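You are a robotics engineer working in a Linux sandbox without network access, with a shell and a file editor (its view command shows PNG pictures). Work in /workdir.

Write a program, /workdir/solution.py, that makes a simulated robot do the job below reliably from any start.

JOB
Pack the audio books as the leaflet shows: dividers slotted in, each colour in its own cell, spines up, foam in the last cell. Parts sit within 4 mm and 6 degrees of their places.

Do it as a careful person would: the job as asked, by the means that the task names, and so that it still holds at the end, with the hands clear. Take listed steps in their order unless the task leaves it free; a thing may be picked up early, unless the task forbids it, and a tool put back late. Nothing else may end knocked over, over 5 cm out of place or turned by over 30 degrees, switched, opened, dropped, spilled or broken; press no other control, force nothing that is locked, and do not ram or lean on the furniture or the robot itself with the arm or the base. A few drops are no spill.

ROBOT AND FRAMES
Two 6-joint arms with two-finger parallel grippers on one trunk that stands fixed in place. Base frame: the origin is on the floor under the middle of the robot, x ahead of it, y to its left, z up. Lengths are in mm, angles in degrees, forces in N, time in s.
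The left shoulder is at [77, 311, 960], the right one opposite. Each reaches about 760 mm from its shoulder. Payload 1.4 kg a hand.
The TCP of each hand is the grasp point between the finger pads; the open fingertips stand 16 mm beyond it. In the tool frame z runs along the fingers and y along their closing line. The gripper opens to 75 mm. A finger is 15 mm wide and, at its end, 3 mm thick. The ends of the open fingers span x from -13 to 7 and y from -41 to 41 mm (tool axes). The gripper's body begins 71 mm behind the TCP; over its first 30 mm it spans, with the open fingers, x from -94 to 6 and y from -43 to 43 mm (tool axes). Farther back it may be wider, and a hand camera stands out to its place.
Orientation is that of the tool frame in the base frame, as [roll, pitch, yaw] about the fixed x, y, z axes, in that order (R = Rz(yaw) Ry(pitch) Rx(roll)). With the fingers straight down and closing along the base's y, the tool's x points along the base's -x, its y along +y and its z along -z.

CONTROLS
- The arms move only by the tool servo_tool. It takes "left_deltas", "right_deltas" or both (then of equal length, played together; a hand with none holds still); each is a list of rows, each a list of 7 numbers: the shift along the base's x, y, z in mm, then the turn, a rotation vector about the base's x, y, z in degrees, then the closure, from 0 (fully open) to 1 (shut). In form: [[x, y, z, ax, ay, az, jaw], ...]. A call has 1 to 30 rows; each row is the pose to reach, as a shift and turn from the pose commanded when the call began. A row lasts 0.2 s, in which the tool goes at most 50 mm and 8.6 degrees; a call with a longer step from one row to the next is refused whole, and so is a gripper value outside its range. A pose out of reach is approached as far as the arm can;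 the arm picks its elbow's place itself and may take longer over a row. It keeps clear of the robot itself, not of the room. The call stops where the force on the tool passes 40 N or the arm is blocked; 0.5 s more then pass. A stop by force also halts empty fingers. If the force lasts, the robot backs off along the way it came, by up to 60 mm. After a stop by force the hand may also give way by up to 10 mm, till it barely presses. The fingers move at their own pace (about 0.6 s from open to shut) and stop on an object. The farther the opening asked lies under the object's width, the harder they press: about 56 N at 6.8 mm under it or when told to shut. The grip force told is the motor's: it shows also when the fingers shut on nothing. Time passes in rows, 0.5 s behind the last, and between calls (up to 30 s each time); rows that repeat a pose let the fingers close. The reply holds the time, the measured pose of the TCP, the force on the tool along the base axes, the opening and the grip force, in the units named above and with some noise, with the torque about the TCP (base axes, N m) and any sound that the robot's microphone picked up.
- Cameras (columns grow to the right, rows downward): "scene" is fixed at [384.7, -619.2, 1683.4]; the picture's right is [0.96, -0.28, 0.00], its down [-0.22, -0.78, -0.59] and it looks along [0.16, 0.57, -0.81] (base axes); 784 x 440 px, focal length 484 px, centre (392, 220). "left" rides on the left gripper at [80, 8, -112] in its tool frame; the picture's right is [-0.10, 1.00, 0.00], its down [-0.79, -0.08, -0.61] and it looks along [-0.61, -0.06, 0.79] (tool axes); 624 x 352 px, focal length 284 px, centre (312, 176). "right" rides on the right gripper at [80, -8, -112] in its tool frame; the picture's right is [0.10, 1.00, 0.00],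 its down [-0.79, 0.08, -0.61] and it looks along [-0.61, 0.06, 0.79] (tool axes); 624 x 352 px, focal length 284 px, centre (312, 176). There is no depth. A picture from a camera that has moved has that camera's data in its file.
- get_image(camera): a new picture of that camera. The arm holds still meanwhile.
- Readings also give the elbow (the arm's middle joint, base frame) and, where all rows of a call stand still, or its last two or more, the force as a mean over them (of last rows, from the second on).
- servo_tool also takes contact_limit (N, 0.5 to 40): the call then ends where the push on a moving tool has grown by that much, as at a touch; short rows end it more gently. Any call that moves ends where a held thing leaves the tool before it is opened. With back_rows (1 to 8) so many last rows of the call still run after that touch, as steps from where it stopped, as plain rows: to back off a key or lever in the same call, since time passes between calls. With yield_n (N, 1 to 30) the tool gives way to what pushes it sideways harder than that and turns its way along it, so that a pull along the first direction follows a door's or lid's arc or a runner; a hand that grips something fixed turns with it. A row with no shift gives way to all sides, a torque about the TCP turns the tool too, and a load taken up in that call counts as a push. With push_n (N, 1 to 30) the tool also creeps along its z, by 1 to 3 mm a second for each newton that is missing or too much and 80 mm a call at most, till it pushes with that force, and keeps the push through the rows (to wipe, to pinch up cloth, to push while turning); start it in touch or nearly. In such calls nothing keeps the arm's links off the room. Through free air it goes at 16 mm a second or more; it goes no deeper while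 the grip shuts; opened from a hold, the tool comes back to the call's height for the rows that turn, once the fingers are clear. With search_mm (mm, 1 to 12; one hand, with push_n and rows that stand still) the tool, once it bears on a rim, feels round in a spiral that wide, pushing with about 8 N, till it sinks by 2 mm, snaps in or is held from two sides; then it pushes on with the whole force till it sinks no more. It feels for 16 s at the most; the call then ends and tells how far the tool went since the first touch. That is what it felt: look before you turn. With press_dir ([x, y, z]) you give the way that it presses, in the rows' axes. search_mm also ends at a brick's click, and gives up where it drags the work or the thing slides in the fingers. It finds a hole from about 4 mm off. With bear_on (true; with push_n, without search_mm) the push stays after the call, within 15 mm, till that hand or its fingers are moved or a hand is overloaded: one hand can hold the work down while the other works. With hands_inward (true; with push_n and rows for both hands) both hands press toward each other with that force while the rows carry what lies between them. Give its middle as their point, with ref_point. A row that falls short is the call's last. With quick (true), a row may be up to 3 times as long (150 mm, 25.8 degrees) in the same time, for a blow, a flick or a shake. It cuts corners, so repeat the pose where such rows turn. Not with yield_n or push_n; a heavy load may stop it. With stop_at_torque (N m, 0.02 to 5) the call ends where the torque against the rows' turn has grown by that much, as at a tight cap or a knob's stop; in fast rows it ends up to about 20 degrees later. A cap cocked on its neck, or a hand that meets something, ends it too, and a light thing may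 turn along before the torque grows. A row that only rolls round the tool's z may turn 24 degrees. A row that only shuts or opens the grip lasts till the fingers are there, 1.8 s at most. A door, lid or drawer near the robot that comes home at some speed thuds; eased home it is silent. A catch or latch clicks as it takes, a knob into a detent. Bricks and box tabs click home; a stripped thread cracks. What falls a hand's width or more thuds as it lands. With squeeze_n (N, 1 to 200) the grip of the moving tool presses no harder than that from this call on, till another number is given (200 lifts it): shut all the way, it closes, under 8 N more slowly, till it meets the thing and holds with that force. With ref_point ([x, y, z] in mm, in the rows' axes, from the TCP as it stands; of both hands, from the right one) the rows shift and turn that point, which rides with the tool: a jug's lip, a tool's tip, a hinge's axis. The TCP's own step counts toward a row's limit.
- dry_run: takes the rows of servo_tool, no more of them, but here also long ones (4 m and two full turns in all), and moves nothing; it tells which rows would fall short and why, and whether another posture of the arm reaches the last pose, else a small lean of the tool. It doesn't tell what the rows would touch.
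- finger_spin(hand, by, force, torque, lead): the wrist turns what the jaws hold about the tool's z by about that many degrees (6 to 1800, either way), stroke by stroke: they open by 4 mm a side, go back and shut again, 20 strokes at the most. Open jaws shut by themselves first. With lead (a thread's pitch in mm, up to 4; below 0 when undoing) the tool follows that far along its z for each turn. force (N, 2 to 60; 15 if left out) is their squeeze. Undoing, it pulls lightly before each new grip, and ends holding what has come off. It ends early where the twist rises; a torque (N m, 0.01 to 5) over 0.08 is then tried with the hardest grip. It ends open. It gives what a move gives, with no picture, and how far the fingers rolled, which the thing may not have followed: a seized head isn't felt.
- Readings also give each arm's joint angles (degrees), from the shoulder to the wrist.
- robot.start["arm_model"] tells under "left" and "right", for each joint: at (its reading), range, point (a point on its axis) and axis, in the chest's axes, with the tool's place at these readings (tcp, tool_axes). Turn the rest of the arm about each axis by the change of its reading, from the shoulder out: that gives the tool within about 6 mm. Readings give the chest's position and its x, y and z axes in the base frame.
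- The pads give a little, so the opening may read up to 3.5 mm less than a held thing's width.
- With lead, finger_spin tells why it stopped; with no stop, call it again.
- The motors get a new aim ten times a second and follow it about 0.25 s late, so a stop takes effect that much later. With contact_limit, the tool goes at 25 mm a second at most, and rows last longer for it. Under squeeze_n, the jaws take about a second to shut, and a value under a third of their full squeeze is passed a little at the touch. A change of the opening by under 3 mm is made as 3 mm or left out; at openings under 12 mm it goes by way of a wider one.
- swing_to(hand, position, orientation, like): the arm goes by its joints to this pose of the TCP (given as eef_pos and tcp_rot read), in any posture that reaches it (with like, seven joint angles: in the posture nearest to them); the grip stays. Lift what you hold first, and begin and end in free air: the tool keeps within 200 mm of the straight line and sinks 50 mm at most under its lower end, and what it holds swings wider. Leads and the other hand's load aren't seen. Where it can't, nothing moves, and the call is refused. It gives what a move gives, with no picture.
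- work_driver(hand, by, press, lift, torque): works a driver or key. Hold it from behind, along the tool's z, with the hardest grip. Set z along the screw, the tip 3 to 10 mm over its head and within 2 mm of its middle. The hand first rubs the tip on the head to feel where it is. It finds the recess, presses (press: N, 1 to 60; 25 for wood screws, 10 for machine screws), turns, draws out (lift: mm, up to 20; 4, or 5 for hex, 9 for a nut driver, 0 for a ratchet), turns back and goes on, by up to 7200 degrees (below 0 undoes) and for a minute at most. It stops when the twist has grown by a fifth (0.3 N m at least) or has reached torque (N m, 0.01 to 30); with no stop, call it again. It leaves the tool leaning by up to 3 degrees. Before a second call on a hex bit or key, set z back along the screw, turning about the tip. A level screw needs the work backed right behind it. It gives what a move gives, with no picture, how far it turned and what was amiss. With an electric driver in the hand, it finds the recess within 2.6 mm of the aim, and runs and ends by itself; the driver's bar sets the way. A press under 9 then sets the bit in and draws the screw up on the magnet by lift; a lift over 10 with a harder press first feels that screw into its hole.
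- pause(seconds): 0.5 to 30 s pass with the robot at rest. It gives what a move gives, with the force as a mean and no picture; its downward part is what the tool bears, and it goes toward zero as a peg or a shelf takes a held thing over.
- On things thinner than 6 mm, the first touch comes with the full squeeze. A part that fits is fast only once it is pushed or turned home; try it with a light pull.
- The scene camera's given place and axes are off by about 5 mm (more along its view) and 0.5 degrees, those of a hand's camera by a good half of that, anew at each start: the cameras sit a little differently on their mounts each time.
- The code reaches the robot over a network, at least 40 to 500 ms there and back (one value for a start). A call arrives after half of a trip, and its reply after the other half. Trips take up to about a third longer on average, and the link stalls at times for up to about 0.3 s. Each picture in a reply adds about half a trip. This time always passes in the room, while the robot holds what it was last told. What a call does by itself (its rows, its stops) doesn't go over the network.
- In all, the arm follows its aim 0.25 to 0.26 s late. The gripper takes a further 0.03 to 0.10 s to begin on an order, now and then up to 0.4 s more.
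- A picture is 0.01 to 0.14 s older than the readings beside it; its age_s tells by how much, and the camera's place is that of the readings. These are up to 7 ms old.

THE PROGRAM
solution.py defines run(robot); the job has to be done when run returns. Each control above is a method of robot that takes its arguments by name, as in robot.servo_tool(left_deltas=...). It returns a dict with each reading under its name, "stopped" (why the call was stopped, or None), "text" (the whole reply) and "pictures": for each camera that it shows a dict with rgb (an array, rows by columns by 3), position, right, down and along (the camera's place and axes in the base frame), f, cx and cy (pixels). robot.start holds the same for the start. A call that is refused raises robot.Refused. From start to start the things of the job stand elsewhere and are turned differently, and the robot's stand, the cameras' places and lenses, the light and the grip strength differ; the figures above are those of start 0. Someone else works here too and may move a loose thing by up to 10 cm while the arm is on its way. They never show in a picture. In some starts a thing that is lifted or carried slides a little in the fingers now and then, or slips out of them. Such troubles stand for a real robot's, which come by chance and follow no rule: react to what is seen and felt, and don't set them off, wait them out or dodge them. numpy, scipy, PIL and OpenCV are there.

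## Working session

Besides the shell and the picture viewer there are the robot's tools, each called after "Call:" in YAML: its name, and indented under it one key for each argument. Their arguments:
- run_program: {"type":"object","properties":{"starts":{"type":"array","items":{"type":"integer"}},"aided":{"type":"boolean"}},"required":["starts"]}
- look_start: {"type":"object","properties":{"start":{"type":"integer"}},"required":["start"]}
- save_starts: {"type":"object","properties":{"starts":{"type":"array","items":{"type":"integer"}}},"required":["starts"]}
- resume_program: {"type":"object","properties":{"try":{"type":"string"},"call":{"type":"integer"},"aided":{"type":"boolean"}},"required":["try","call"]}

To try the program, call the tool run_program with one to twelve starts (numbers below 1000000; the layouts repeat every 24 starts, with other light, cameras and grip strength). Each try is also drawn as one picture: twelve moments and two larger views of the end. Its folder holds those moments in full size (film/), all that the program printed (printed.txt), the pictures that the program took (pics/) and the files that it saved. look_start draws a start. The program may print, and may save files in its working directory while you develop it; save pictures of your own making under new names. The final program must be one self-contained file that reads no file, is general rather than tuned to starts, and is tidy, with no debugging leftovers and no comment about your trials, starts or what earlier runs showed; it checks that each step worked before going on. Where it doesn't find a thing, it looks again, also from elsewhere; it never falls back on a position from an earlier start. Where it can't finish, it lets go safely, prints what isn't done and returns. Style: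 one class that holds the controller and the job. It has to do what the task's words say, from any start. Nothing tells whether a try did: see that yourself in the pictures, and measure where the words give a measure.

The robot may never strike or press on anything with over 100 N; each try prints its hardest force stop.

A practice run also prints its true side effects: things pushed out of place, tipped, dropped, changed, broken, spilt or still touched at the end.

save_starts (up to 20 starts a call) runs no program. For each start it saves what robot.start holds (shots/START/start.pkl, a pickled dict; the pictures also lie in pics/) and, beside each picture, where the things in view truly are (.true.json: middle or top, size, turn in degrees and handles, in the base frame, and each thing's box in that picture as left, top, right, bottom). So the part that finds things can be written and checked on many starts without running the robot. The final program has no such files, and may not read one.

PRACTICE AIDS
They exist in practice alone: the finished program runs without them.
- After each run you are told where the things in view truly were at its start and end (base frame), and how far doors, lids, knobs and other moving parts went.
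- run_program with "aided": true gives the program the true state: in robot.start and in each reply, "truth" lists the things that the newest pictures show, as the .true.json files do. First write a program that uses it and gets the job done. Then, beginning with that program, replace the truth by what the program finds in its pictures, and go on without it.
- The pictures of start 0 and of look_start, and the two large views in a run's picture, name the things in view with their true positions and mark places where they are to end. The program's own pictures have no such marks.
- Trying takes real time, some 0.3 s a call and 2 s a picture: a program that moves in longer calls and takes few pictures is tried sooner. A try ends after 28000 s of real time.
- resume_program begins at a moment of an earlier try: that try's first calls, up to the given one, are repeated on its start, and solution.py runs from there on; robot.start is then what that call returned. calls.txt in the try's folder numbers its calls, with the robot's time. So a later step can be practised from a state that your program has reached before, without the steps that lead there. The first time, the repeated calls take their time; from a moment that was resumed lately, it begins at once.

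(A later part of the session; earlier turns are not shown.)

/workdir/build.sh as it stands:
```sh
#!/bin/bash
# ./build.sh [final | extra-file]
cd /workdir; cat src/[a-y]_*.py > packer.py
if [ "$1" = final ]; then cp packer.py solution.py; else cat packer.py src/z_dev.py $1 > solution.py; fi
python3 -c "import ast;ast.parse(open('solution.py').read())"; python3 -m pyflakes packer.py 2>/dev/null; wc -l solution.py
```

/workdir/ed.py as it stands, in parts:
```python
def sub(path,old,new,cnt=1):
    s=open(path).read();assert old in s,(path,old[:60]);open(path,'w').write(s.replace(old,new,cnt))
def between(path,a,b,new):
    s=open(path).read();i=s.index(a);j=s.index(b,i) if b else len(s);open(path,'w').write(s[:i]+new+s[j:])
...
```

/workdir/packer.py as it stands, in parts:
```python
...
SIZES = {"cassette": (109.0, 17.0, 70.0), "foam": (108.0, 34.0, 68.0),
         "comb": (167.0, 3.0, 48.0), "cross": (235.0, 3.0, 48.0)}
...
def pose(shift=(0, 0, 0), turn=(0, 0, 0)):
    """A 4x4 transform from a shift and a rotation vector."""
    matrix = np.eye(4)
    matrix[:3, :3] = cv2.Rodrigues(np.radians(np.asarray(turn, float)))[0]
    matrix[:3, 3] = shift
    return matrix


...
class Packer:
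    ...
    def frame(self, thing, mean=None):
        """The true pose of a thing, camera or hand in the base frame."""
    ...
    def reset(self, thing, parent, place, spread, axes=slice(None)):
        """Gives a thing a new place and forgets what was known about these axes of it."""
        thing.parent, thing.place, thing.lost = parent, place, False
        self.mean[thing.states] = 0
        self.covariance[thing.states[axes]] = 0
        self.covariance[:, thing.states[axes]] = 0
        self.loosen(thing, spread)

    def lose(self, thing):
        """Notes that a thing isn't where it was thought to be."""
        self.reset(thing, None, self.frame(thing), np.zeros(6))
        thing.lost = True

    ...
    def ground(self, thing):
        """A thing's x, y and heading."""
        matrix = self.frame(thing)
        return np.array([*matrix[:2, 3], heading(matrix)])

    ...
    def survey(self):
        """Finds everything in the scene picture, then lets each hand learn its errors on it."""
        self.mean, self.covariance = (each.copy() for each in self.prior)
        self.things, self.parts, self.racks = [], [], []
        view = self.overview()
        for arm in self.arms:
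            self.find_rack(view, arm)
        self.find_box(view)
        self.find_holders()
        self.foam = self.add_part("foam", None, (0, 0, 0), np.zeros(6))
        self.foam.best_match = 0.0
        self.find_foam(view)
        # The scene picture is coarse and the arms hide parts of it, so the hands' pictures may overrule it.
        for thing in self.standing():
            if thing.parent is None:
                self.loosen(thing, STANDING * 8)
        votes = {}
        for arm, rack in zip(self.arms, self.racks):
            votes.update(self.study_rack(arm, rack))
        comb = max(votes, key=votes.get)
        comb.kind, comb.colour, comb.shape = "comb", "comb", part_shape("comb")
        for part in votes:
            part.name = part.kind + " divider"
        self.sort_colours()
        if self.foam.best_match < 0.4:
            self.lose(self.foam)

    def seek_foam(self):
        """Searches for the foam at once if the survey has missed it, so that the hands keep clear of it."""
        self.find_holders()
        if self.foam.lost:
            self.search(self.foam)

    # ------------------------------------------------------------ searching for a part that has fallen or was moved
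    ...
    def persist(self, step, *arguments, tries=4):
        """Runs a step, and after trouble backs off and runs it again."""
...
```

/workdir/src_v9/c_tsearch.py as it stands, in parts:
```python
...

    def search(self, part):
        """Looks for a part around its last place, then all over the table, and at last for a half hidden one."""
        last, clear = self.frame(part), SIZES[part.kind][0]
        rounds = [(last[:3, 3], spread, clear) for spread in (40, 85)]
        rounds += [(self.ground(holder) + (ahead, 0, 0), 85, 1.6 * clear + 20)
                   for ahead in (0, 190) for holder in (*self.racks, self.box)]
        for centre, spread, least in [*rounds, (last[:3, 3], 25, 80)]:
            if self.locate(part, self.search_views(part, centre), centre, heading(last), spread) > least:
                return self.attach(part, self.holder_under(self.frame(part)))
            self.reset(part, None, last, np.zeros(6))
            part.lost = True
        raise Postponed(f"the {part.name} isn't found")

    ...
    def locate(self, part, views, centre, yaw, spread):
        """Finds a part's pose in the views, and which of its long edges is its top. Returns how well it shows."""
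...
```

```bash
cd /workdir && cat > e1.py <<'E'
from ed import *
between(S,'    def search(self, part):','            if self.locate(part','''    def search(self, part, was_seen=True):
        """Looks for a part around its last place, then all over the table, and at last for a half hidden one."""
        last, clear = self.frame(part), SIZES[part.kind][0]
        rounds = [(self.ground(holder) + (ahead, 0, 0), 85, 1.6 * clear + 20)
                  for ahead in (0, 190) for holder in (*self.racks, self.box)]
        if was_seen:
            rounds = [(last[:3, 3], 40, clear), (last[:3, 3], 85, clear), *rounds, (last[:3, 3], 25, 80)]
        for centre, spread, least in rounds:
''')
sub(C,'self.foam.best_match < 0.4:','self.foam.best_match < 0.52:')
sub(C,'            self.search(self.foam)\n','            self.search(self.foam, was_seen=False)\n')
E
PYTHONPATH=. python3 e1.py; sed -n 1,20p src/c_tsearch.py
cat > x_unl.py <<'E'
def _main(P):
    P.persist(P.survey)
    print('TRUEFOAM',P.ground(P.foam),P.foam.best_match)
    P.reset(P.foam,None,pose((478,-269,746)),np.zeros(6));P.lose(P.foam)
    with contextlib.suppress(Trouble):
        P.persist(P.seek_foam,tries=2)
    print('SOUGHT',P.ground(P.foam),P.foam.lost)
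E
./build.sh x_unl.py
```

```text
    # ------------------------------------------------------------ searching for a part that has fallen or was moved

    def search(self, part, was_seen=True):
        """Looks for a part around its last place, then all over the table, and at last for a half hidden one."""
        last, clear = self.frame(part), SIZES[part.kind][0]
        rounds = [(self.ground(holder) + (ahead, 0, 0), 85, 1.6 * clear + 20)
                  for ahead in (0, 190) for holder in (*self.racks, self.box)]
        if was_seen:
            rounds = [(last[:3, 3], 40, clear), (last[:3, 3], 85, clear), *rounds, (last[:3, 3], 25, 80)]
        for centre, spread, least in rounds:
            if self.locate(part, self.search_views(part, centre), centre, heading(last), spread) > least:
                return self.attach(part, self.holder_under(self.frame(part)))
            self.reset(part, None, last, np.zeros(6))
            part.lost = True
        raise Postponed(f"the {part.name} isn't found")

    def search_views(self, part, centre):
        """Pictures of a place from three sides, in which the known things are recognised."""
        arm, views = self.nearest_arm(centre), []
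        self.park(self.other(arm))
2341 solution.py
```

Call:
run_program:
  starts: [534,521,531,519,526,529]

```text
start 534: the program ran to its end; ended at 100 s after 36 calls; force stops 0; side effects: none; picture: runs/052_start534/film.png
truly, at the start (base frame, mm): cassette box middle [598.0, 40.0, 768.0], turned -106.0 degrees; comb divider middle [395.0, 392.0, 770.0], turned 0.0 degrees; cross divider middle [395.0, 432.0, 770.0], turned 0.0 degrees; cross divider middle [395.0, -332.0, 770.0], turned 0.0 degrees; cross divider middle [395.0, -372.0, 770.0], turned 0.0 degrees; boxed cassette middle [329.0, -205.0, 781.0], turned -90.0 degrees; boxed cassette middle [461.0, 345.0, 781.0], turned -90.0 degrees; boxed cassette middle [461.0, -285.0, 781.0], turned -90.0 degrees; boxed cassette middle [461.0, 305.0, 781.0], turned -90.0 degrees; boxed cassette middle [329.0, -245.0, 781.0], turned -90.0 degrees; boxed cassette middle [329.0, 345.0, 781.0], turned -90.0 degrees; boxed cassette middle [329.0, -285.0, 781.0], turned -90.0 degrees; boxed cassette middle [461.0, 265.0, 781.0], turned -90.0 degrees; boxed cassette middle [329.0, 305.0, 781.0], turned -90.0 degrees; boxed cassette middle [461.0, -205.0, 781.0], turned -90.0 degrees; boxed cassette middle [329.0, -165.0, 781.0], turned -90.0 degrees
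truly, at the end (base frame, mm): cassette box middle [598.0, 40.0, 768.0], turned -106.0 degrees; comb divider middle [395.0, 392.0, 770.0], turned 0.0 degrees; cross divider middle [395.0, 432.0, 770.0], turned 0.0 degrees; cross divider middle [395.0, -332.0, 770.0], turned 0.0 degrees; cross divider middle [395.0, -372.0, 770.0], turned 0.0 degrees; boxed cassette middle [329.0, -205.0, 781.0], turned -90.0 degrees; boxed cassette middle [461.0, 345.0, 781.0], turned -90.0 degrees; boxed cassette middle [461.0, -285.0, 781.0], turned -90.0 degrees; boxed cassette middle [461.0, 305.0, 781.0], turned -90.0 degrees; boxed cassette middle [329.0, -245.0, 781.0], turned -90.0 degrees; boxed cassette middle [329.0, 345.0, 781.0], turned -90.0 degrees; boxed cassette middle [329.0, -285.0, 781.0], turned -90.0 degrees; boxed cassette middle [461.0, 265.0, 781.0], turned -90.0 degrees; boxed cassette middle [329.0, 305.0, 781.0], turned -90.0 degrees; boxed cassette middle [461.0, -205.0, 781.0], turned -90.0 degrees; boxed cassette middle [329.0, -165.0, 781.0], turned -90.0 degrees

start 521: the program ran to its end; ended at 73 s after 28 calls; force stops 0; side effects: none; picture: runs/052_start521/film.png
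truly, at the start (base frame, mm): cassette box middle [630.0, 28.0, 768.0], turned 167.0 degrees; comb divider middle [495.0, 392.0, 770.0], turned 0.0 degrees; cross divider middle [495.0, 432.0, 770.0], turned 0.0 degrees; cross divider middle [495.0, -332.0, 770.0], turned 0.0 degrees; cross divider middle [495.0, -372.0, 770.0], turned 0.0 degrees; boxed cassette middle [429.0, -205.0, 781.0], turned -90.0 degrees; boxed cassette middle [561.0, 345.0, 781.0], turned -90.0 degrees; boxed cassette middle [561.0, -285.0, 781.0], turned -90.0 degrees; boxed cassette middle [561.0, 305.0, 781.0], turned -90.0 degrees; boxed cassette middle [429.0, -245.0, 781.0], turned -90.0 degrees; boxed cassette middle [429.0, 345.0, 781.0], turned -90.0 degrees; boxed cassette middle [429.0, -285.0, 781.0], turned -90.0 degrees; boxed cassette middle [561.0, 265.0, 781.0], turned -90.0 degrees; boxed cassette middle [429.0, 305.0, 781.0], turned -90.0 degrees; boxed cassette middle [561.0, -205.0, 781.0], turned -90.0 degrees; boxed cassette middle [429.0, -165.0, 781.0], turned -90.0 degrees
truly, at the end (base frame, mm): cassette box middle [630.0, 28.0, 768.0], turned 167.0 degrees; comb divider middle [495.0, 392.0, 770.0], turned 0.0 degrees; cross divider middle [495.0, 432.0, 770.0], turned 0.0 degrees; cross divider middle [495.0, -332.0, 770.0], turned 0.0 degrees; cross divider middle [495.0, -372.0, 770.0], turned 0.0 degrees; boxed cassette middle [429.0, -205.0, 781.0], turned -90.0 degrees; boxed cassette middle [561.0, 345.0, 781.0], turned -90.0 degrees; boxed cassette middle [561.0, -285.0, 781.0], turned -90.0 degrees; boxed cassette middle [561.0, 305.0, 781.0], turned -90.0 degrees; boxed cassette middle [429.0, -245.0, 781.0], turned -90.0 degrees; boxed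 cassette middle [429.0, 345.0, 781.0], turned -90.0 degrees; boxed cassette middle [429.0, -285.0, 781.0], turned -90.0 degrees; boxed cassette middle [561.0, 265.0, 781.0], turned -90.0 degrees; boxed cassette middle [429.0, 305.0, 781.0], turned -90.0 degrees; boxed cassette middle [561.0, -205.0, 781.0], turned -90.0 degrees; boxed cassette middle [429.0, -165.0, 781.0], turned -90.0 degrees

start 531: the program ran to its end; ended at 94 s after 32 calls; force stops 0; side effects: none; picture: runs/052_start531/film.png
truly, at the start (base frame, mm): cassette box middle [623.0, 49.0, 768.0], turned -101.0 degrees; comb divider middle [495.0, 392.0, 770.0], turned 0.0 degrees; cross divider middle [495.0, 432.0, 770.0], turned 0.0 degrees; cross divider middle [495.0, -332.0, 770.0], turned 0.0 degrees; cross divider middle [495.0, -372.0, 770.0], turned 0.0 degrees; boxed cassette middle [429.0, -205.0, 781.0], turned -90.0 degrees; boxed cassette middle [561.0, 345.0, 781.0], turned -90.0 degrees; boxed cassette middle [561.0, -285.0, 781.0], turned -90.0 degrees; boxed cassette middle [561.0, 305.0, 781.0], turned -90.0 degrees; boxed cassette middle [429.0, -245.0, 781.0], turned -90.0 degrees; boxed cassette middle [429.0, 345.0, 781.0], turned -90.0 degrees; boxed cassette middle [429.0, -285.0, 781.0], turned -90.0 degrees; boxed cassette middle [561.0, 265.0, 781.0], turned -90.0 degrees; boxed cassette middle [429.0, 305.0, 781.0], turned -90.0 degrees; boxed cassette middle [561.0, -205.0, 781.0], turned -90.0 degrees; boxed cassette middle [429.0, -165.0, 781.0], turned -90.0 degrees
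truly, at the end (base frame, mm): cassette box middle [623.0, 49.0, 768.0], turned -101.0 degrees; comb divider middle [495.0, 392.0, 770.0], turned 0.0 degrees; cross divider middle [495.0, 432.0, 770.0], turned 0.0 degrees; cross divider middle [495.0, -332.0, 770.0], turned 0.0 degrees; cross divider middle [495.0, -372.0, 770.0], turned 0.0 degrees; boxed cassette middle [429.0, -205.0, 781.0], turned -90.0 degrees; boxed cassette middle [561.0, 345.0, 781.0], turned -90.0 degrees; boxed cassette middle [561.0, -285.0, 781.0], turned -90.0 degrees; boxed cassette middle [561.0, 305.0, 781.0], turned -90.0 degrees; boxed cassette middle [429.0, -245.0, 781.0], turned -90.0 degrees; boxed cassette middle [429.0, 345.0, 781.0], turned -90.0 degrees; boxed cassette middle [429.0, -285.0, 781.0], turned -90.0 degrees; boxed cassette middle [561.0, 265.0, 781.0], turned -90.0 degrees; boxed cassette middle [429.0, 305.0, 781.0], turned -90.0 degrees; boxed cassette middle [561.0, -205.0, 781.0], turned -90.0 degrees; boxed cassette middle [429.0, -165.0, 781.0], turned -90.0 degrees

start 519: the program ran to its end; ended at 80 s after 28 calls; force stops 0; side effects: none; picture: runs/052_start519/film.png
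truly, at the start (base frame, mm): cassette box middle [619.0, 56.0, 768.0], turned -81.0 degrees; comb divider middle [495.0, 442.0, 770.0], turned 0.0 degrees; cross divider middle [495.0, 482.0, 770.0], turned 0.0 degrees; cross divider middle [495.0, -282.0, 770.0], turned 0.0 degrees; cross divider middle [495.0, -322.0, 770.0], turned 0.0 degrees; boxed cassette middle [429.0, -155.0, 781.0], turned -90.0 degrees; boxed cassette middle [561.0, 395.0, 781.0], turned -90.0 degrees; boxed cassette middle [561.0, -235.0, 781.0], turned -90.0 degrees; boxed cassette middle [561.0, 355.0, 781.0], turned -90.0 degrees; boxed cassette middle [429.0, -195.0, 781.0], turned -90.0 degrees; boxed cassette middle [429.0, 395.0, 781.0], turned -90.0 degrees; boxed cassette middle [429.0, -235.0, 781.0], turned -90.0 degrees; boxed cassette middle [561.0, 315.0, 781.0], turned -90.0 degrees; boxed cassette middle [429.0, 355.0, 781.0], turned -90.0 degrees; boxed cassette middle [561.0, -155.0, 781.0], turned -90.0 degrees; boxed cassette middle [429.0, -115.0, 781.0], turned -90.0 degrees
truly, at the end (base frame, mm): cassette box middle [619.0, 56.0, 768.0], turned -81.0 degrees; comb divider middle [495.0, 442.0, 770.0], turned 0.0 degrees; cross divider middle [495.0, 482.0, 770.0], turned 0.0 degrees; cross divider middle [495.0, -282.0, 770.0], turned 0.0 degrees; cross divider middle [495.0, -322.0, 770.0], turned 0.0 degrees; boxed cassette middle [429.0, -155.0, 781.0], turned -90.0 degrees; boxed cassette middle [561.0, 395.0, 781.0], turned -90.0 degrees; boxed cassette middle [561.0, -235.0, 781.0], turned -90.0 degrees; boxed cassette middle [561.0, 355.0, 781.0], turned -90.0 degrees; boxed cassette middle [429.0, -195.0, 781.0], turned -90.0 degrees; boxed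 cassette middle [429.0, 395.0, 781.0], turned -90.0 degrees; boxed cassette middle [429.0, -235.0, 781.0], turned -90.0 degrees; boxed cassette middle [561.0, 315.0, 781.0], turned -90.0 degrees; boxed cassette middle [429.0, 355.0, 781.0], turned -90.0 degrees; boxed cassette middle [561.0, -155.0, 781.0], turned -90.0 degrees; boxed cassette middle [429.0, -115.0, 781.0], turned -90.0 degrees

start 526: the program ran to its end; ended at 87 s after 32 calls; force stops 0; side effects: none; picture: runs/052_start526/film.png
truly, at the start (base frame, mm): cassette box middle [601.0, 18.0, 768.0], turned -109.0 degrees; comb divider middle [495.0, 392.0, 770.0], turned 0.0 degrees; cross divider middle [495.0, 432.0, 770.0], turned 0.0 degrees; cross divider middle [495.0, -332.0, 770.0], turned 0.0 degrees; cross divider middle [495.0, -372.0, 770.0], turned 0.0 degrees; boxed cassette middle [429.0, -205.0, 781.0], turned -90.0 degrees; boxed cassette middle [561.0, 345.0, 781.0], turned -90.0 degrees; boxed cassette middle [561.0, -285.0, 781.0], turned -90.0 degrees; boxed cassette middle [561.0, 305.0, 781.0], turned -90.0 degrees; boxed cassette middle [429.0, -245.0, 781.0], turned -90.0 degrees; boxed cassette middle [429.0, 345.0, 781.0], turned -90.0 degrees; boxed cassette middle [429.0, -285.0, 781.0], turned -90.0 degrees; boxed cassette middle [561.0, 265.0, 781.0], turned -90.0 degrees; boxed cassette middle [429.0, 305.0, 781.0], turned -90.0 degrees; boxed cassette middle [561.0, -205.0, 781.0], turned -90.0 degrees; boxed cassette middle [429.0, -165.0, 781.0], turned -90.0 degrees
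truly, at the end (base frame, mm): cassette box middle [601.0, 18.0, 768.0], turned -109.0 degrees; comb divider middle [495.0, 392.0, 770.0], turned 0.0 degrees; cross divider middle [495.0, 432.0, 770.0], turned 0.0 degrees; cross divider middle [495.0, -332.0, 770.0], turned 0.0 degrees; cross divider middle [495.0, -372.0, 770.0], turned 0.0 degrees; boxed cassette middle [429.0, -205.0, 781.0], turned -90.0 degrees; boxed cassette middle [561.0, 345.0, 781.0], turned -90.0 degrees; boxed cassette middle [561.0, -285.0, 781.0], turned -90.0 degrees; boxed cassette middle [561.0, 305.0, 781.0], turned -90.0 degrees; boxed cassette middle [429.0, -245.0, 781.0], turned -90.0 degrees; boxed cassette middle [429.0, 345.0, 781.0], turned -90.0 degrees; boxed cassette middle [429.0, -285.0, 781.0], turned -90.0 degrees; boxed cassette middle [561.0, 265.0, 781.0], turned -90.0 degrees; boxed cassette middle [429.0, 305.0, 781.0], turned -90.0 degrees; boxed cassette middle [561.0, -205.0, 781.0], turned -90.0 degrees; boxed cassette middle [429.0, -165.0, 781.0], turned -90.0 degrees

start 529: the program ran to its end; ended at 80 s after 28 calls; force stops 0; side effects: none; picture: runs/052_start529/film.png
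truly, at the start (base frame, mm): cassette box middle [697.0, -3.0, 768.0], turned 92.0 degrees; comb divider middle [495.0, 392.0, 770.0], turned 0.0 degrees; cross divider middle [495.0, 432.0, 770.0], turned 0.0 degrees; cross divider middle [495.0, -332.0, 770.0], turned 0.0 degrees; cross divider middle [495.0, -372.0, 770.0], turned 0.0 degrees; boxed cassette middle [429.0, -205.0, 781.0], turned -90.0 degrees; boxed cassette middle [561.0, 345.0, 781.0], turned -90.0 degrees; boxed cassette middle [561.0, -285.0, 781.0], turned -90.0 degrees; boxed cassette middle [561.0, 305.0, 781.0], turned -90.0 degrees; boxed cassette middle [429.0, -245.0, 781.0], turned -90.0 degrees; boxed cassette middle [429.0, 345.0, 781.0], turned -90.0 degrees; boxed cassette middle [429.0, -285.0, 781.0], turned -90.0 degrees; boxed cassette middle [561.0, 265.0, 781.0], turned -90.0 degrees; boxed cassette middle [429.0, 305.0, 781.0], turned -90.0 degrees; boxed cassette middle [561.0, -205.0, 781.0], turned -90.0 degrees; boxed cassette middle [429.0, -165.0, 781.0], turned -90.0 degrees
truly, at the end (base frame, mm): cassette box middle [697.0, -3.0, 768.0], turned 92.0 degrees; comb divider middle [495.0, 392.0, 770.0], turned 0.0 degrees; cross divider middle [495.0, 432.0, 770.0], turned 0.0 degrees; cross divider middle [495.0, -332.0, 770.0], turned 0.0 degrees; cross divider middle [495.0, -372.0, 770.0], turned 0.0 degrees; boxed cassette middle [429.0, -205.0, 781.0], turned -90.0 degrees; boxed cassette middle [561.0, 345.0, 781.0], turned -90.0 degrees; boxed cassette middle [561.0, -285.0, 781.0], turned -90.0 degrees; boxed cassette middle [561.0, 305.0, 781.0], turned -90.0 degrees; boxed cassette middle [429.0, -245.0, 781.0], turned -90.0 degrees; boxed cassette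 middle [429.0, 345.0, 781.0], turned -90.0 degrees; boxed cassette middle [429.0, -285.0, 781.0], turned -90.0 degrees; boxed cassette middle [561.0, 265.0, 781.0], turned -90.0 degrees; boxed cassette middle [429.0, 305.0, 781.0], turned -90.0 degrees; boxed cassette middle [561.0, -205.0, 781.0], turned -90.0 degrees; boxed cassette middle [429.0, -165.0, 781.0], turned -90.0 degrees
```

```bash
cd /workdir && for d in runs/052_start*; do echo == $d; grep "TRUEFOAM\|SOUGHT\|FOUND\|Trying\|!!\|Traceback" $d/log.txt | cut -c1-150; done; ./build.sh; python3 lint.py packer.py | tail -3; rm -rf src_v10; cp -r src src_v10
```

```text
== runs/052_start519
TRUEFOAM [624.  239.2 -36.5] 0.6575403416532963
FOUND True 681 foam [624.2 244.3 744.2   7.7   2.  -31.5] m=nan
SOUGHT [624.2 244.3 -31.3] False
== runs/052_start521
TRUEFOAM [565.1 222.2  -0.7] 0.7507100921146143
FOUND True 592 foam [567.4 222.2 744.5   1.1  -0.7  -0.5] m=0.51
SOUGHT [567.4 222.2  -0.5] False
== runs/052_start526
TRUEFOAM [556.6 214.4   0.1] 0.8357153488661203
FOUND True 572 foam [557.7 214.2 745.2   0.5  -0.7   0.6] m=0.31
SOUGHT [557.7 214.2   0.6] False
== runs/052_start529
TRUEFOAM [727.3 212.3  84. ] 0.9822573178689166
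FOUND True 249 foam [699.  213.8 756.   15.9  25.   55.8] m=nan
SOUGHT [699.  213.8  60. ] False
== runs/052_start531
TRUEFOAM [ 732.1 -136.8  -12. ] 0.873045419336657
FOUND False -154 foam [284.9 302.1 751.6 -39.6   5.8  -6.2] m=nan
FOUND True 207 foam [ 733.3 -132.5  740.5    1.2    0.1  -11.1] m=0.60
SOUGHT [ 733.3 -132.5  -11.1] False
== runs/052_start534
TRUEFOAM [455.2 221.2  -0.2] 0.8724310680742117
FOUND True 575 foam [454.  222.4 745.5   0.9  -0.    0.2] m=0.47
SOUGHT [454.  222.4   0.2] False
2334 solution.py
unused methods Packer ['__init__']
attrs never read []
long [] triple blank 0 double in class 0
```

```bash
cd /workdir && cat src/e_box.py src/g_put.py
```

```text
    # ------------------------------------------------------------ bringing the box within reach

    def work_place(self):
        """Between the racks, as near the robot and its middle as the room there allows."""
        left, right = (self.ground(rack) for rack in self.racks)
        spare = RACK_HALF[1] + BOX_HALF[1] + 18
        return np.array([max((left[0] + right[0]) / 2 - 45, 410), np.clip(0, right[1] + spare, left[1] - spare), 0])

    def box_route(self, goal):
        """Poses that take the box to the goal, clear of other things and no farther out than it stands."""
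        start, count = self.ground(self.box), 4000
        shares = np.sort(self.random.uniform(size=(count, 2, 1)), axis=1)
        detours = self.random.normal(size=(count, 2, 3)) * (35, 30, 15) * np.linspace(0, 1.3, count)[:, None, None]
        nodes = [np.tile(start, (count, 1)), *(start + shares * (goal - start) + detours).swapaxes(0, 1),
                 np.tile(goal, (count, 1))]
        ways = np.concatenate([np.linspace(a, b, 8, axis=1) for a, b in zip(nodes, nodes[1:])], axis=1)
        gaps = np.min([clearance(ways, BOX_HALF, self.ground(thing), footprint(thing.shape))
                       for thing in self.standing() if thing.parent is None and thing is not self.box], axis=0)
        turn = np.radians(ways[..., 2])
        extent = np.abs(np.cos(turn)) * BOX_HALF[0] + np.abs(np.sin(turn)) * BOX_HALF[1]
        far, near = ways[..., 0] + extent, ways[..., 0] - extent
        beyond = np.maximum(far - np.maximum(far[:, :1], far[:, -1:] + 40),
                            np.minimum(near[:, :1], near[:, -1:]) - near)
        lengths = np.linalg.norm(np.diff(ways, axis=1) * (1, 1, 2), axis=2)
        tolls = 1 + np.maximum(30 - gaps, 0) ** 2 / 50 + np.maximum(beyond, 0) ** 2 / 10
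        best = np.sum(tolls[:, 1:] * lengths, axis=1).argmin()
        run = np.r_[0, np.cumsum(lengths[best])]
        marks = np.linspace(0, run[-1], int(run[-1] / 35) + 2)
        route = np.transpose([np.interp(marks, run, column) for column in ways[best].T])
        return [pose((x, y, TABLE), (0, 0, yaw)) for x, y, yaw in route]

    def wall_grip(self, poses):
        """The hand and its grip on a wall with which the box gets farthest along these poses."""
        middle = np.array(BOX_HALF) - (WALL + LINER) / 2
        spots = [(x, side * middle[1], 0) for x in (-75, -25, 25, 75) for side in (-1, 1)]
        spots += [(side * middle[0], y, 90) for y in (-58, -20, 20, 58) for side in (-1, 1)]
        options = []
        for arm, (x, y, way), back in itertools.product(self.arms, spots, (0, 180)):
            for tilt in (10, 20, 30, 38, 45):
                grip = hand_pose((x, y, RIM - 24 + finger_drop(tilt)), way + back, tilt)
                if self.load(arm) or not self.reaches(arm, moved(poses[0] @ grip, (0, 0, 55))):
                    continue
                steps = len(list(itertools.takewhile(
                    lambda place: self.reaches(arm, moved(place @ grip, (0, 0, 25))), poses)))
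                options.append((steps - tilt / 60 - np.hypot(x, y) / 100, steps, arm, grip))
        for _, steps, arm, grip in sorted(options, key=lambda option: -option[0])[:40]:
            hands = [place @ grip for place in poses[:steps]]
            swept = [apply(hand, hand_points(44)) for hand in hands[::2] + hands[-1:]]
            if (steps > 1 and self.room_for(np.vstack(swept), self.box) > 5
                    and self.can_run(arm, [moved(hands[0], (0, 0, 55)), *hands, moved(hands[-1], (0, 0, 55))])):
                return arm, grip, steps
        return None

    def bring_box(self, leeway):
        """Slides the box to the work place, with as many grips as that takes and as its walls allow."""
        for _ in range(6):
            self.find_holders()
            if abs(self.ground(self.box)[2]) > 90 and self.label_side is None:
                self.reframe(self.box, pose(turn=(0, 0, 180)))
            goal = self.work_place()
            if np.all(np.abs(self.ground(self.box) - goal) < leeway):
                return
            poses = self.box_route(goal)
            choice = self.wall_grip(poses)
            if choice is None:
                return
            arm, grip, steps = choice
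            self.park(self.other(arm))
            self.slide_box(arm, grip, poses[:steps])

    def slide_box(self, arm, grip, poses):
        self.travel(arm, moved(poses[0] @ grip, (0, 0, 55)), 44)
        self.check(self.snap(arm.camera), self.box)
        hand = self.frame(self.box) @ grip
        self.settle(arm, moved(hand, (0, 0, 34)), 3, 4)
        if self.glide(arm, [hand]) > 12 or not abs(self.close(arm) - WALL - LINER) < 4:
            self.lose(self.box)
            raise Trouble("the fingers missed the box's wall")
        self.attach(self.box, arm)
        grip, middle = inverse(self.box.place), self.box.place[:3, 3]
        for place in poses[1:]:
            self.push(arm, place @ grip, 4, middle, tries=5 if place is poses[-1] else 1, pace=10)
        x, y, yaw = self.ground(self.box)
        self.reset(self.box, None, pose((x, y, TABLE), (0, 0, yaw)), STANDING * 7)
        self.drive(arm, [arm.reading])
        self.set_jaws(arm, 44)
        self.rise(arm, 60)
        view = self.look_from(arm, hand_pose((x - 90, y + arm.side * 40, TABLE + 215), -arm.side * 10, 12))
        self.check(view, self.box)

    def read_label(self):
        """Notes on which end of the box its grey label is: -1 for the one that faces the robot."""
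        self.bring_box(leeway=(9, 9, 3))
        arm = self.arms[0]
        self.stand_by(self.other(arm))
        x, y, yaw = self.ground(self.box)
        view = self.look_from(arm, hand_pose((x - 120, y + 20, TABLE + 170), yaw, 8))
        self.check(view, self.box)
        warmth = []
        for ys in (np.linspace(-35, 35, 15), np.r_[-80:-58:3, 58:80:3]):
            points = [(-BOX_HALF[0], y, z) for y in ys for z in range(26, 40, 3)]
            pixels = project(view, apply(self.relative(self.box, arm.camera), points))
            warmth.append(np.median(look_up(hue(view.rgb).sum(2)[None], pixels)))
        self.label_side = -1 if warmth[0] < warmth[1] - 0.2 else 1

    # ------------------------------------------------------------ putting parts in

    def goal(self, part, arm=None):
        """A part's place in the box. The comb's x axis points away from the hand that packs it."""
        turn = -90 * (arm or self.arms[0]).side if part.kind == "comb" else 0
        return pose((*part.spot, FLOOR), (0, 0, turn))

    def way_in(self, part, arm):
        """The poses in the box that a part goes through.

        It comes slanting, so that its near lower corner enters first. Then that corner is
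        drawn against the near side and the part is levelled, which brings the far corner in.
        """
        half, rim, tall = SIZES[part.kind][0] / 2, RIM - FLOOR, SIZES["cassette"][2]
        upper, lower = part.lanes

        def at(inward, aside, height, slant):
            return self.goal(part, arm) @ pose((inward - half, aside, height), (0, -slant, 0)) @ pose((half, 0, 0))

        if part.kind in DIVIDERS:
            slant = np.degrees(9 / half)
            return Record(over=at(1, 0, rim + 30, slant), aim=at(1, 0, rim + 4, slant), across=0.5,
                          corner=[at(1, 0, rim - 9, slant)],
                          level=[at(-1.5, 0, rim - 9, slant), at(-1.5, 0, rim - 13, 0)])
        return Record(over=at(5, upper, tall + 34, 8), aim=at(5, upper, tall + 5, 8), across=1.0,
                      corner=[at(5, upper, tall - 5, 8), at(5, lower, rim + 6, 8), at(5, lower, rim - 12, 8)],
                      level=[at(-4, lower, rim - 12, 8), at(-4, lower, rim - 22, 0)])

    def hand_for(self, part, place):
        """The hand's pose that brings the part it holds to this place in the box."""
        return self.frame(self.box) @ place @ self.relative(part.parent, part)

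    def depths(self, part):
        """How far the near and the far end of a part's lower edge are below the box's rim."""
        half = SIZES[part.kind][0] / 2
        return RIM - apply(self.relative(part, self.box), [(-half, 0, 0), (half, 0, 0)])[:, 2]

    def views_of_box(self, arm):
        """Measures the box from the side and with the working hand's camera, and returns both views.

        If the second doesn't agree, the arm's errors may have been learned on a wrongly placed rack.
        """
        self.loosen(self.box, STANDING * 0.5)
        side, own = self.snap(self.other(arm).camera), self.snap(arm.camera)
        self.check(side, self.box)
        if self.fit(own, self.family(self.box)) < MATCH:
            doubts = [(arm, 0.7 * self.ARM_SPREAD)] + [(rack, STANDING * 8) for rack in self.racks]
            self.fit_loosely(own, self.family(self.box), doubts, least=0.58)
        return side, own

    def watch(self, part, slide=2.0):
        """Measures the box and the part in the hand. The view that shows more of the part is used first."""
        side, own = self.views_of_box(part.parent)
        for view in (side, own) if part.kind == "cross" else (own, side):
            self.measure_load(part, view, slide)
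            slide = 0

    def measure_load(self, part, view, slide=1.0):
        """Fits a held part, which may have slid between the fingers by about this much."""
        hand = self.relative(part.parent, part)
        across = np.abs(hand[:3, 1])
        play = np.r_[1.02 - across, 0.03 + 0.8 * across]
        self.loosen(part, slide * play, hand[:3, 3])
        match = self.fit(view, [part])
        if match < MATCH:
            match = self.fit_loosely(view, [part], [(part, 8 * play, hand[:3, 3])])
        if match < MATCH + 0.04 and view.camera.parent is not part.parent:
            match = self.fit_loosely(view, [part], [(part, np.repeat((6, 18), 3) * play, hand[:3, 3])], least=0.5)
        return match

    def put_in(self, part):
        arm, divider = part.parent, part.kind in DIVIDERS
        way = self.way_in(part, arm)

        def follow(places, pace=4.0):
            self.glide(arm, [self.hand_for(part, place) for place in places], pace)

        def corner():
            return apply(self.relative(part, arm), (-SIZES[part.kind][0] / 2, 0, 0))

        self.stand_by(self.other(arm), part)
        # A cross divider passes the cassettes askew, as it would be out of reach if it fell between their rows.
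        passing = part.kind == "cross" and abs(self.relative(arm, self.box)[1, 3]) > 200
        self.travel(arm, self.hand_for(part, way.over), askew=-25 * arm.side * passing)
        self.stand_by(self.other(arm), part)
        self.watch(part)
        if not self.well_held(part):
            raise Trouble(f"the {part.name} has slid between the fingers")
        self.settle(arm, self.hand_for(part, way.aim), way.across, 1.5, corner())
        follow(way.corner)
        if self.depths(part)[0] < 4.5:
            self.wiggle(arm, corner(), 3, 0, 7)
        self.watch(part, slide=1.0)
        if self.depths(part)[0] < 4:
            self.loosen(part, (5, 0, 0, 0, 0, 0))
            raise Trouble(f"the {part.name} caught on the rim")
        follow(way.level, pace=3)
        self.watch(part, slide=1.0)
        if divider and self.depths(part).min() < 6:
            self.wiggle(arm, corner(), 1, 1.2, 6)
            self.watch(part, slide=1.0)
        if self.depths(part).min() < (5 if divider else 10):
            raise Trouble(f"the far end of the {part.name} doesn't go in")
        self.lower(part)

    def lower(self, part):
        """Lowers a part as far as the fingers have room, and works it free where it catches."""
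        arm, place = part.parent, self.goal(part, part.parent) @ pose((0, 0, 1))
        tips = apply(place @ self.relative(arm, part), hand_hulls(0)[0])[:, 2].min()
        if part.kind not in DIVIDERS:
            hemmed = any(other.kind not in DIVIDERS and self.sits(other)
                         and np.all(np.abs(other.spot - part.spot) < 35) for other in self.parts)
            level = FLOOR + SIZES["cassette"][2] if hemmed else RIM
            place = moved(place, (0, 0, max(level + 7 - tips, 0)))
        for _ in range(3):
            if self.glide(arm, [self.hand_for(part, place)]) < 4:
                break
            self.wiggle(arm, np.zeros(3), 2.5, 0.5, 6)
        self.watch(part, slide=1.0)
        if RIM - place[2, 3] - self.depths(part).min() > 14:
            raise Trouble(f"the {part.name} doesn't go down")

    def let_go(self, part):
        arm = part.parent
        self.reset(part, self.box, self.goal(part, arm), np.zeros(6))
        self.set_jaws(arm, max(SIZES[part.kind][1] + 8, 16))
        self.rise(arm, 60)
        self.inspect(part, arm)

    def inspect(self, part, arm):
        """Measures how a part sits in the box. One whose end rests on the rim is lost."""
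        goal, half = self.goal(part, arm), SIZES[part.kind][0] / 2
        self.reset(part, self.box, goal, (1, 1, 2.5, 1.5, 1.5, 0.4))
        side, own = self.views_of_box(arm)
        seated = [self.fit(view, [part], least=np.inf) for view in (side, own)]
        kept, tilted = (self.mean.copy(), self.covariance.copy()), []
        for end in (-1, 1):
            turn = (0, end * np.degrees(np.arcsin((RIM - FLOOR) / 2 / half)), 0)
            self.reset(part, self.box, goal @ pose((end * half, 0, 0), turn) @ pose((-end * half, 0, 0)),
                       (4, 1, 3, 1.5, 3, 0.4))
            tilted.append(self.fit(side, [part], least=np.inf))
        part.place, (self.mean, self.covariance), part.match = goal, kept, np.fmax(*seated)
        if not part.match > 0.3 or np.fmax(*tilted) > max(seated[0], 0.35) + 0.12:
            self.lose(part)

    def sits(self, part):
        """Whether a part is in its place, whichever of its ends points where. A cassette may be on either side."""
        if part.lost or part.spot is None or part.parent in self.arms:
            return False
        place, middle = self.relative(part, self.box), (0, 0, SIZES[part.kind][2] / 2)
        miss = np.abs(apply(place, middle) - middle - (*part.cell, FLOOR)) - (0, 9.4 * (part.kind == "cassette"), 0)
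        turn = (inverse(self.goal(part)) @ place)[:3, :3]
        return min(abs(turn[0, 0]), turn[2, 2]) > np.cos(np.radians(7)) and np.all(np.abs(miss) < (4, 3.8, 5.5))

    def press(self, part, arm):
        """Pushes on the top of a part with the shut fingers."""
        for along, tilt in SPOTS[part.kind]:
            top = hand_pose((along / 2, 0, SIZES[part.kind][2] + finger_drop(tilt)), 0, tilt)
            hand = self.frame(self.box) @ self.goal(part, arm) @ top
            if self.reaches(arm, moved(hand, (0, 0, 45))):
                break
        self.travel(arm, moved(hand, (0, 0, 45)), 4)
        self.settle(arm, moved(hand, (0, 0, 28)), 1.5, 3)
        self.glide(arm, [moved(hand, (0, 0, -8))], pace=3)
        self.rise(arm, 60)
        self.inspect(part, arm)
```

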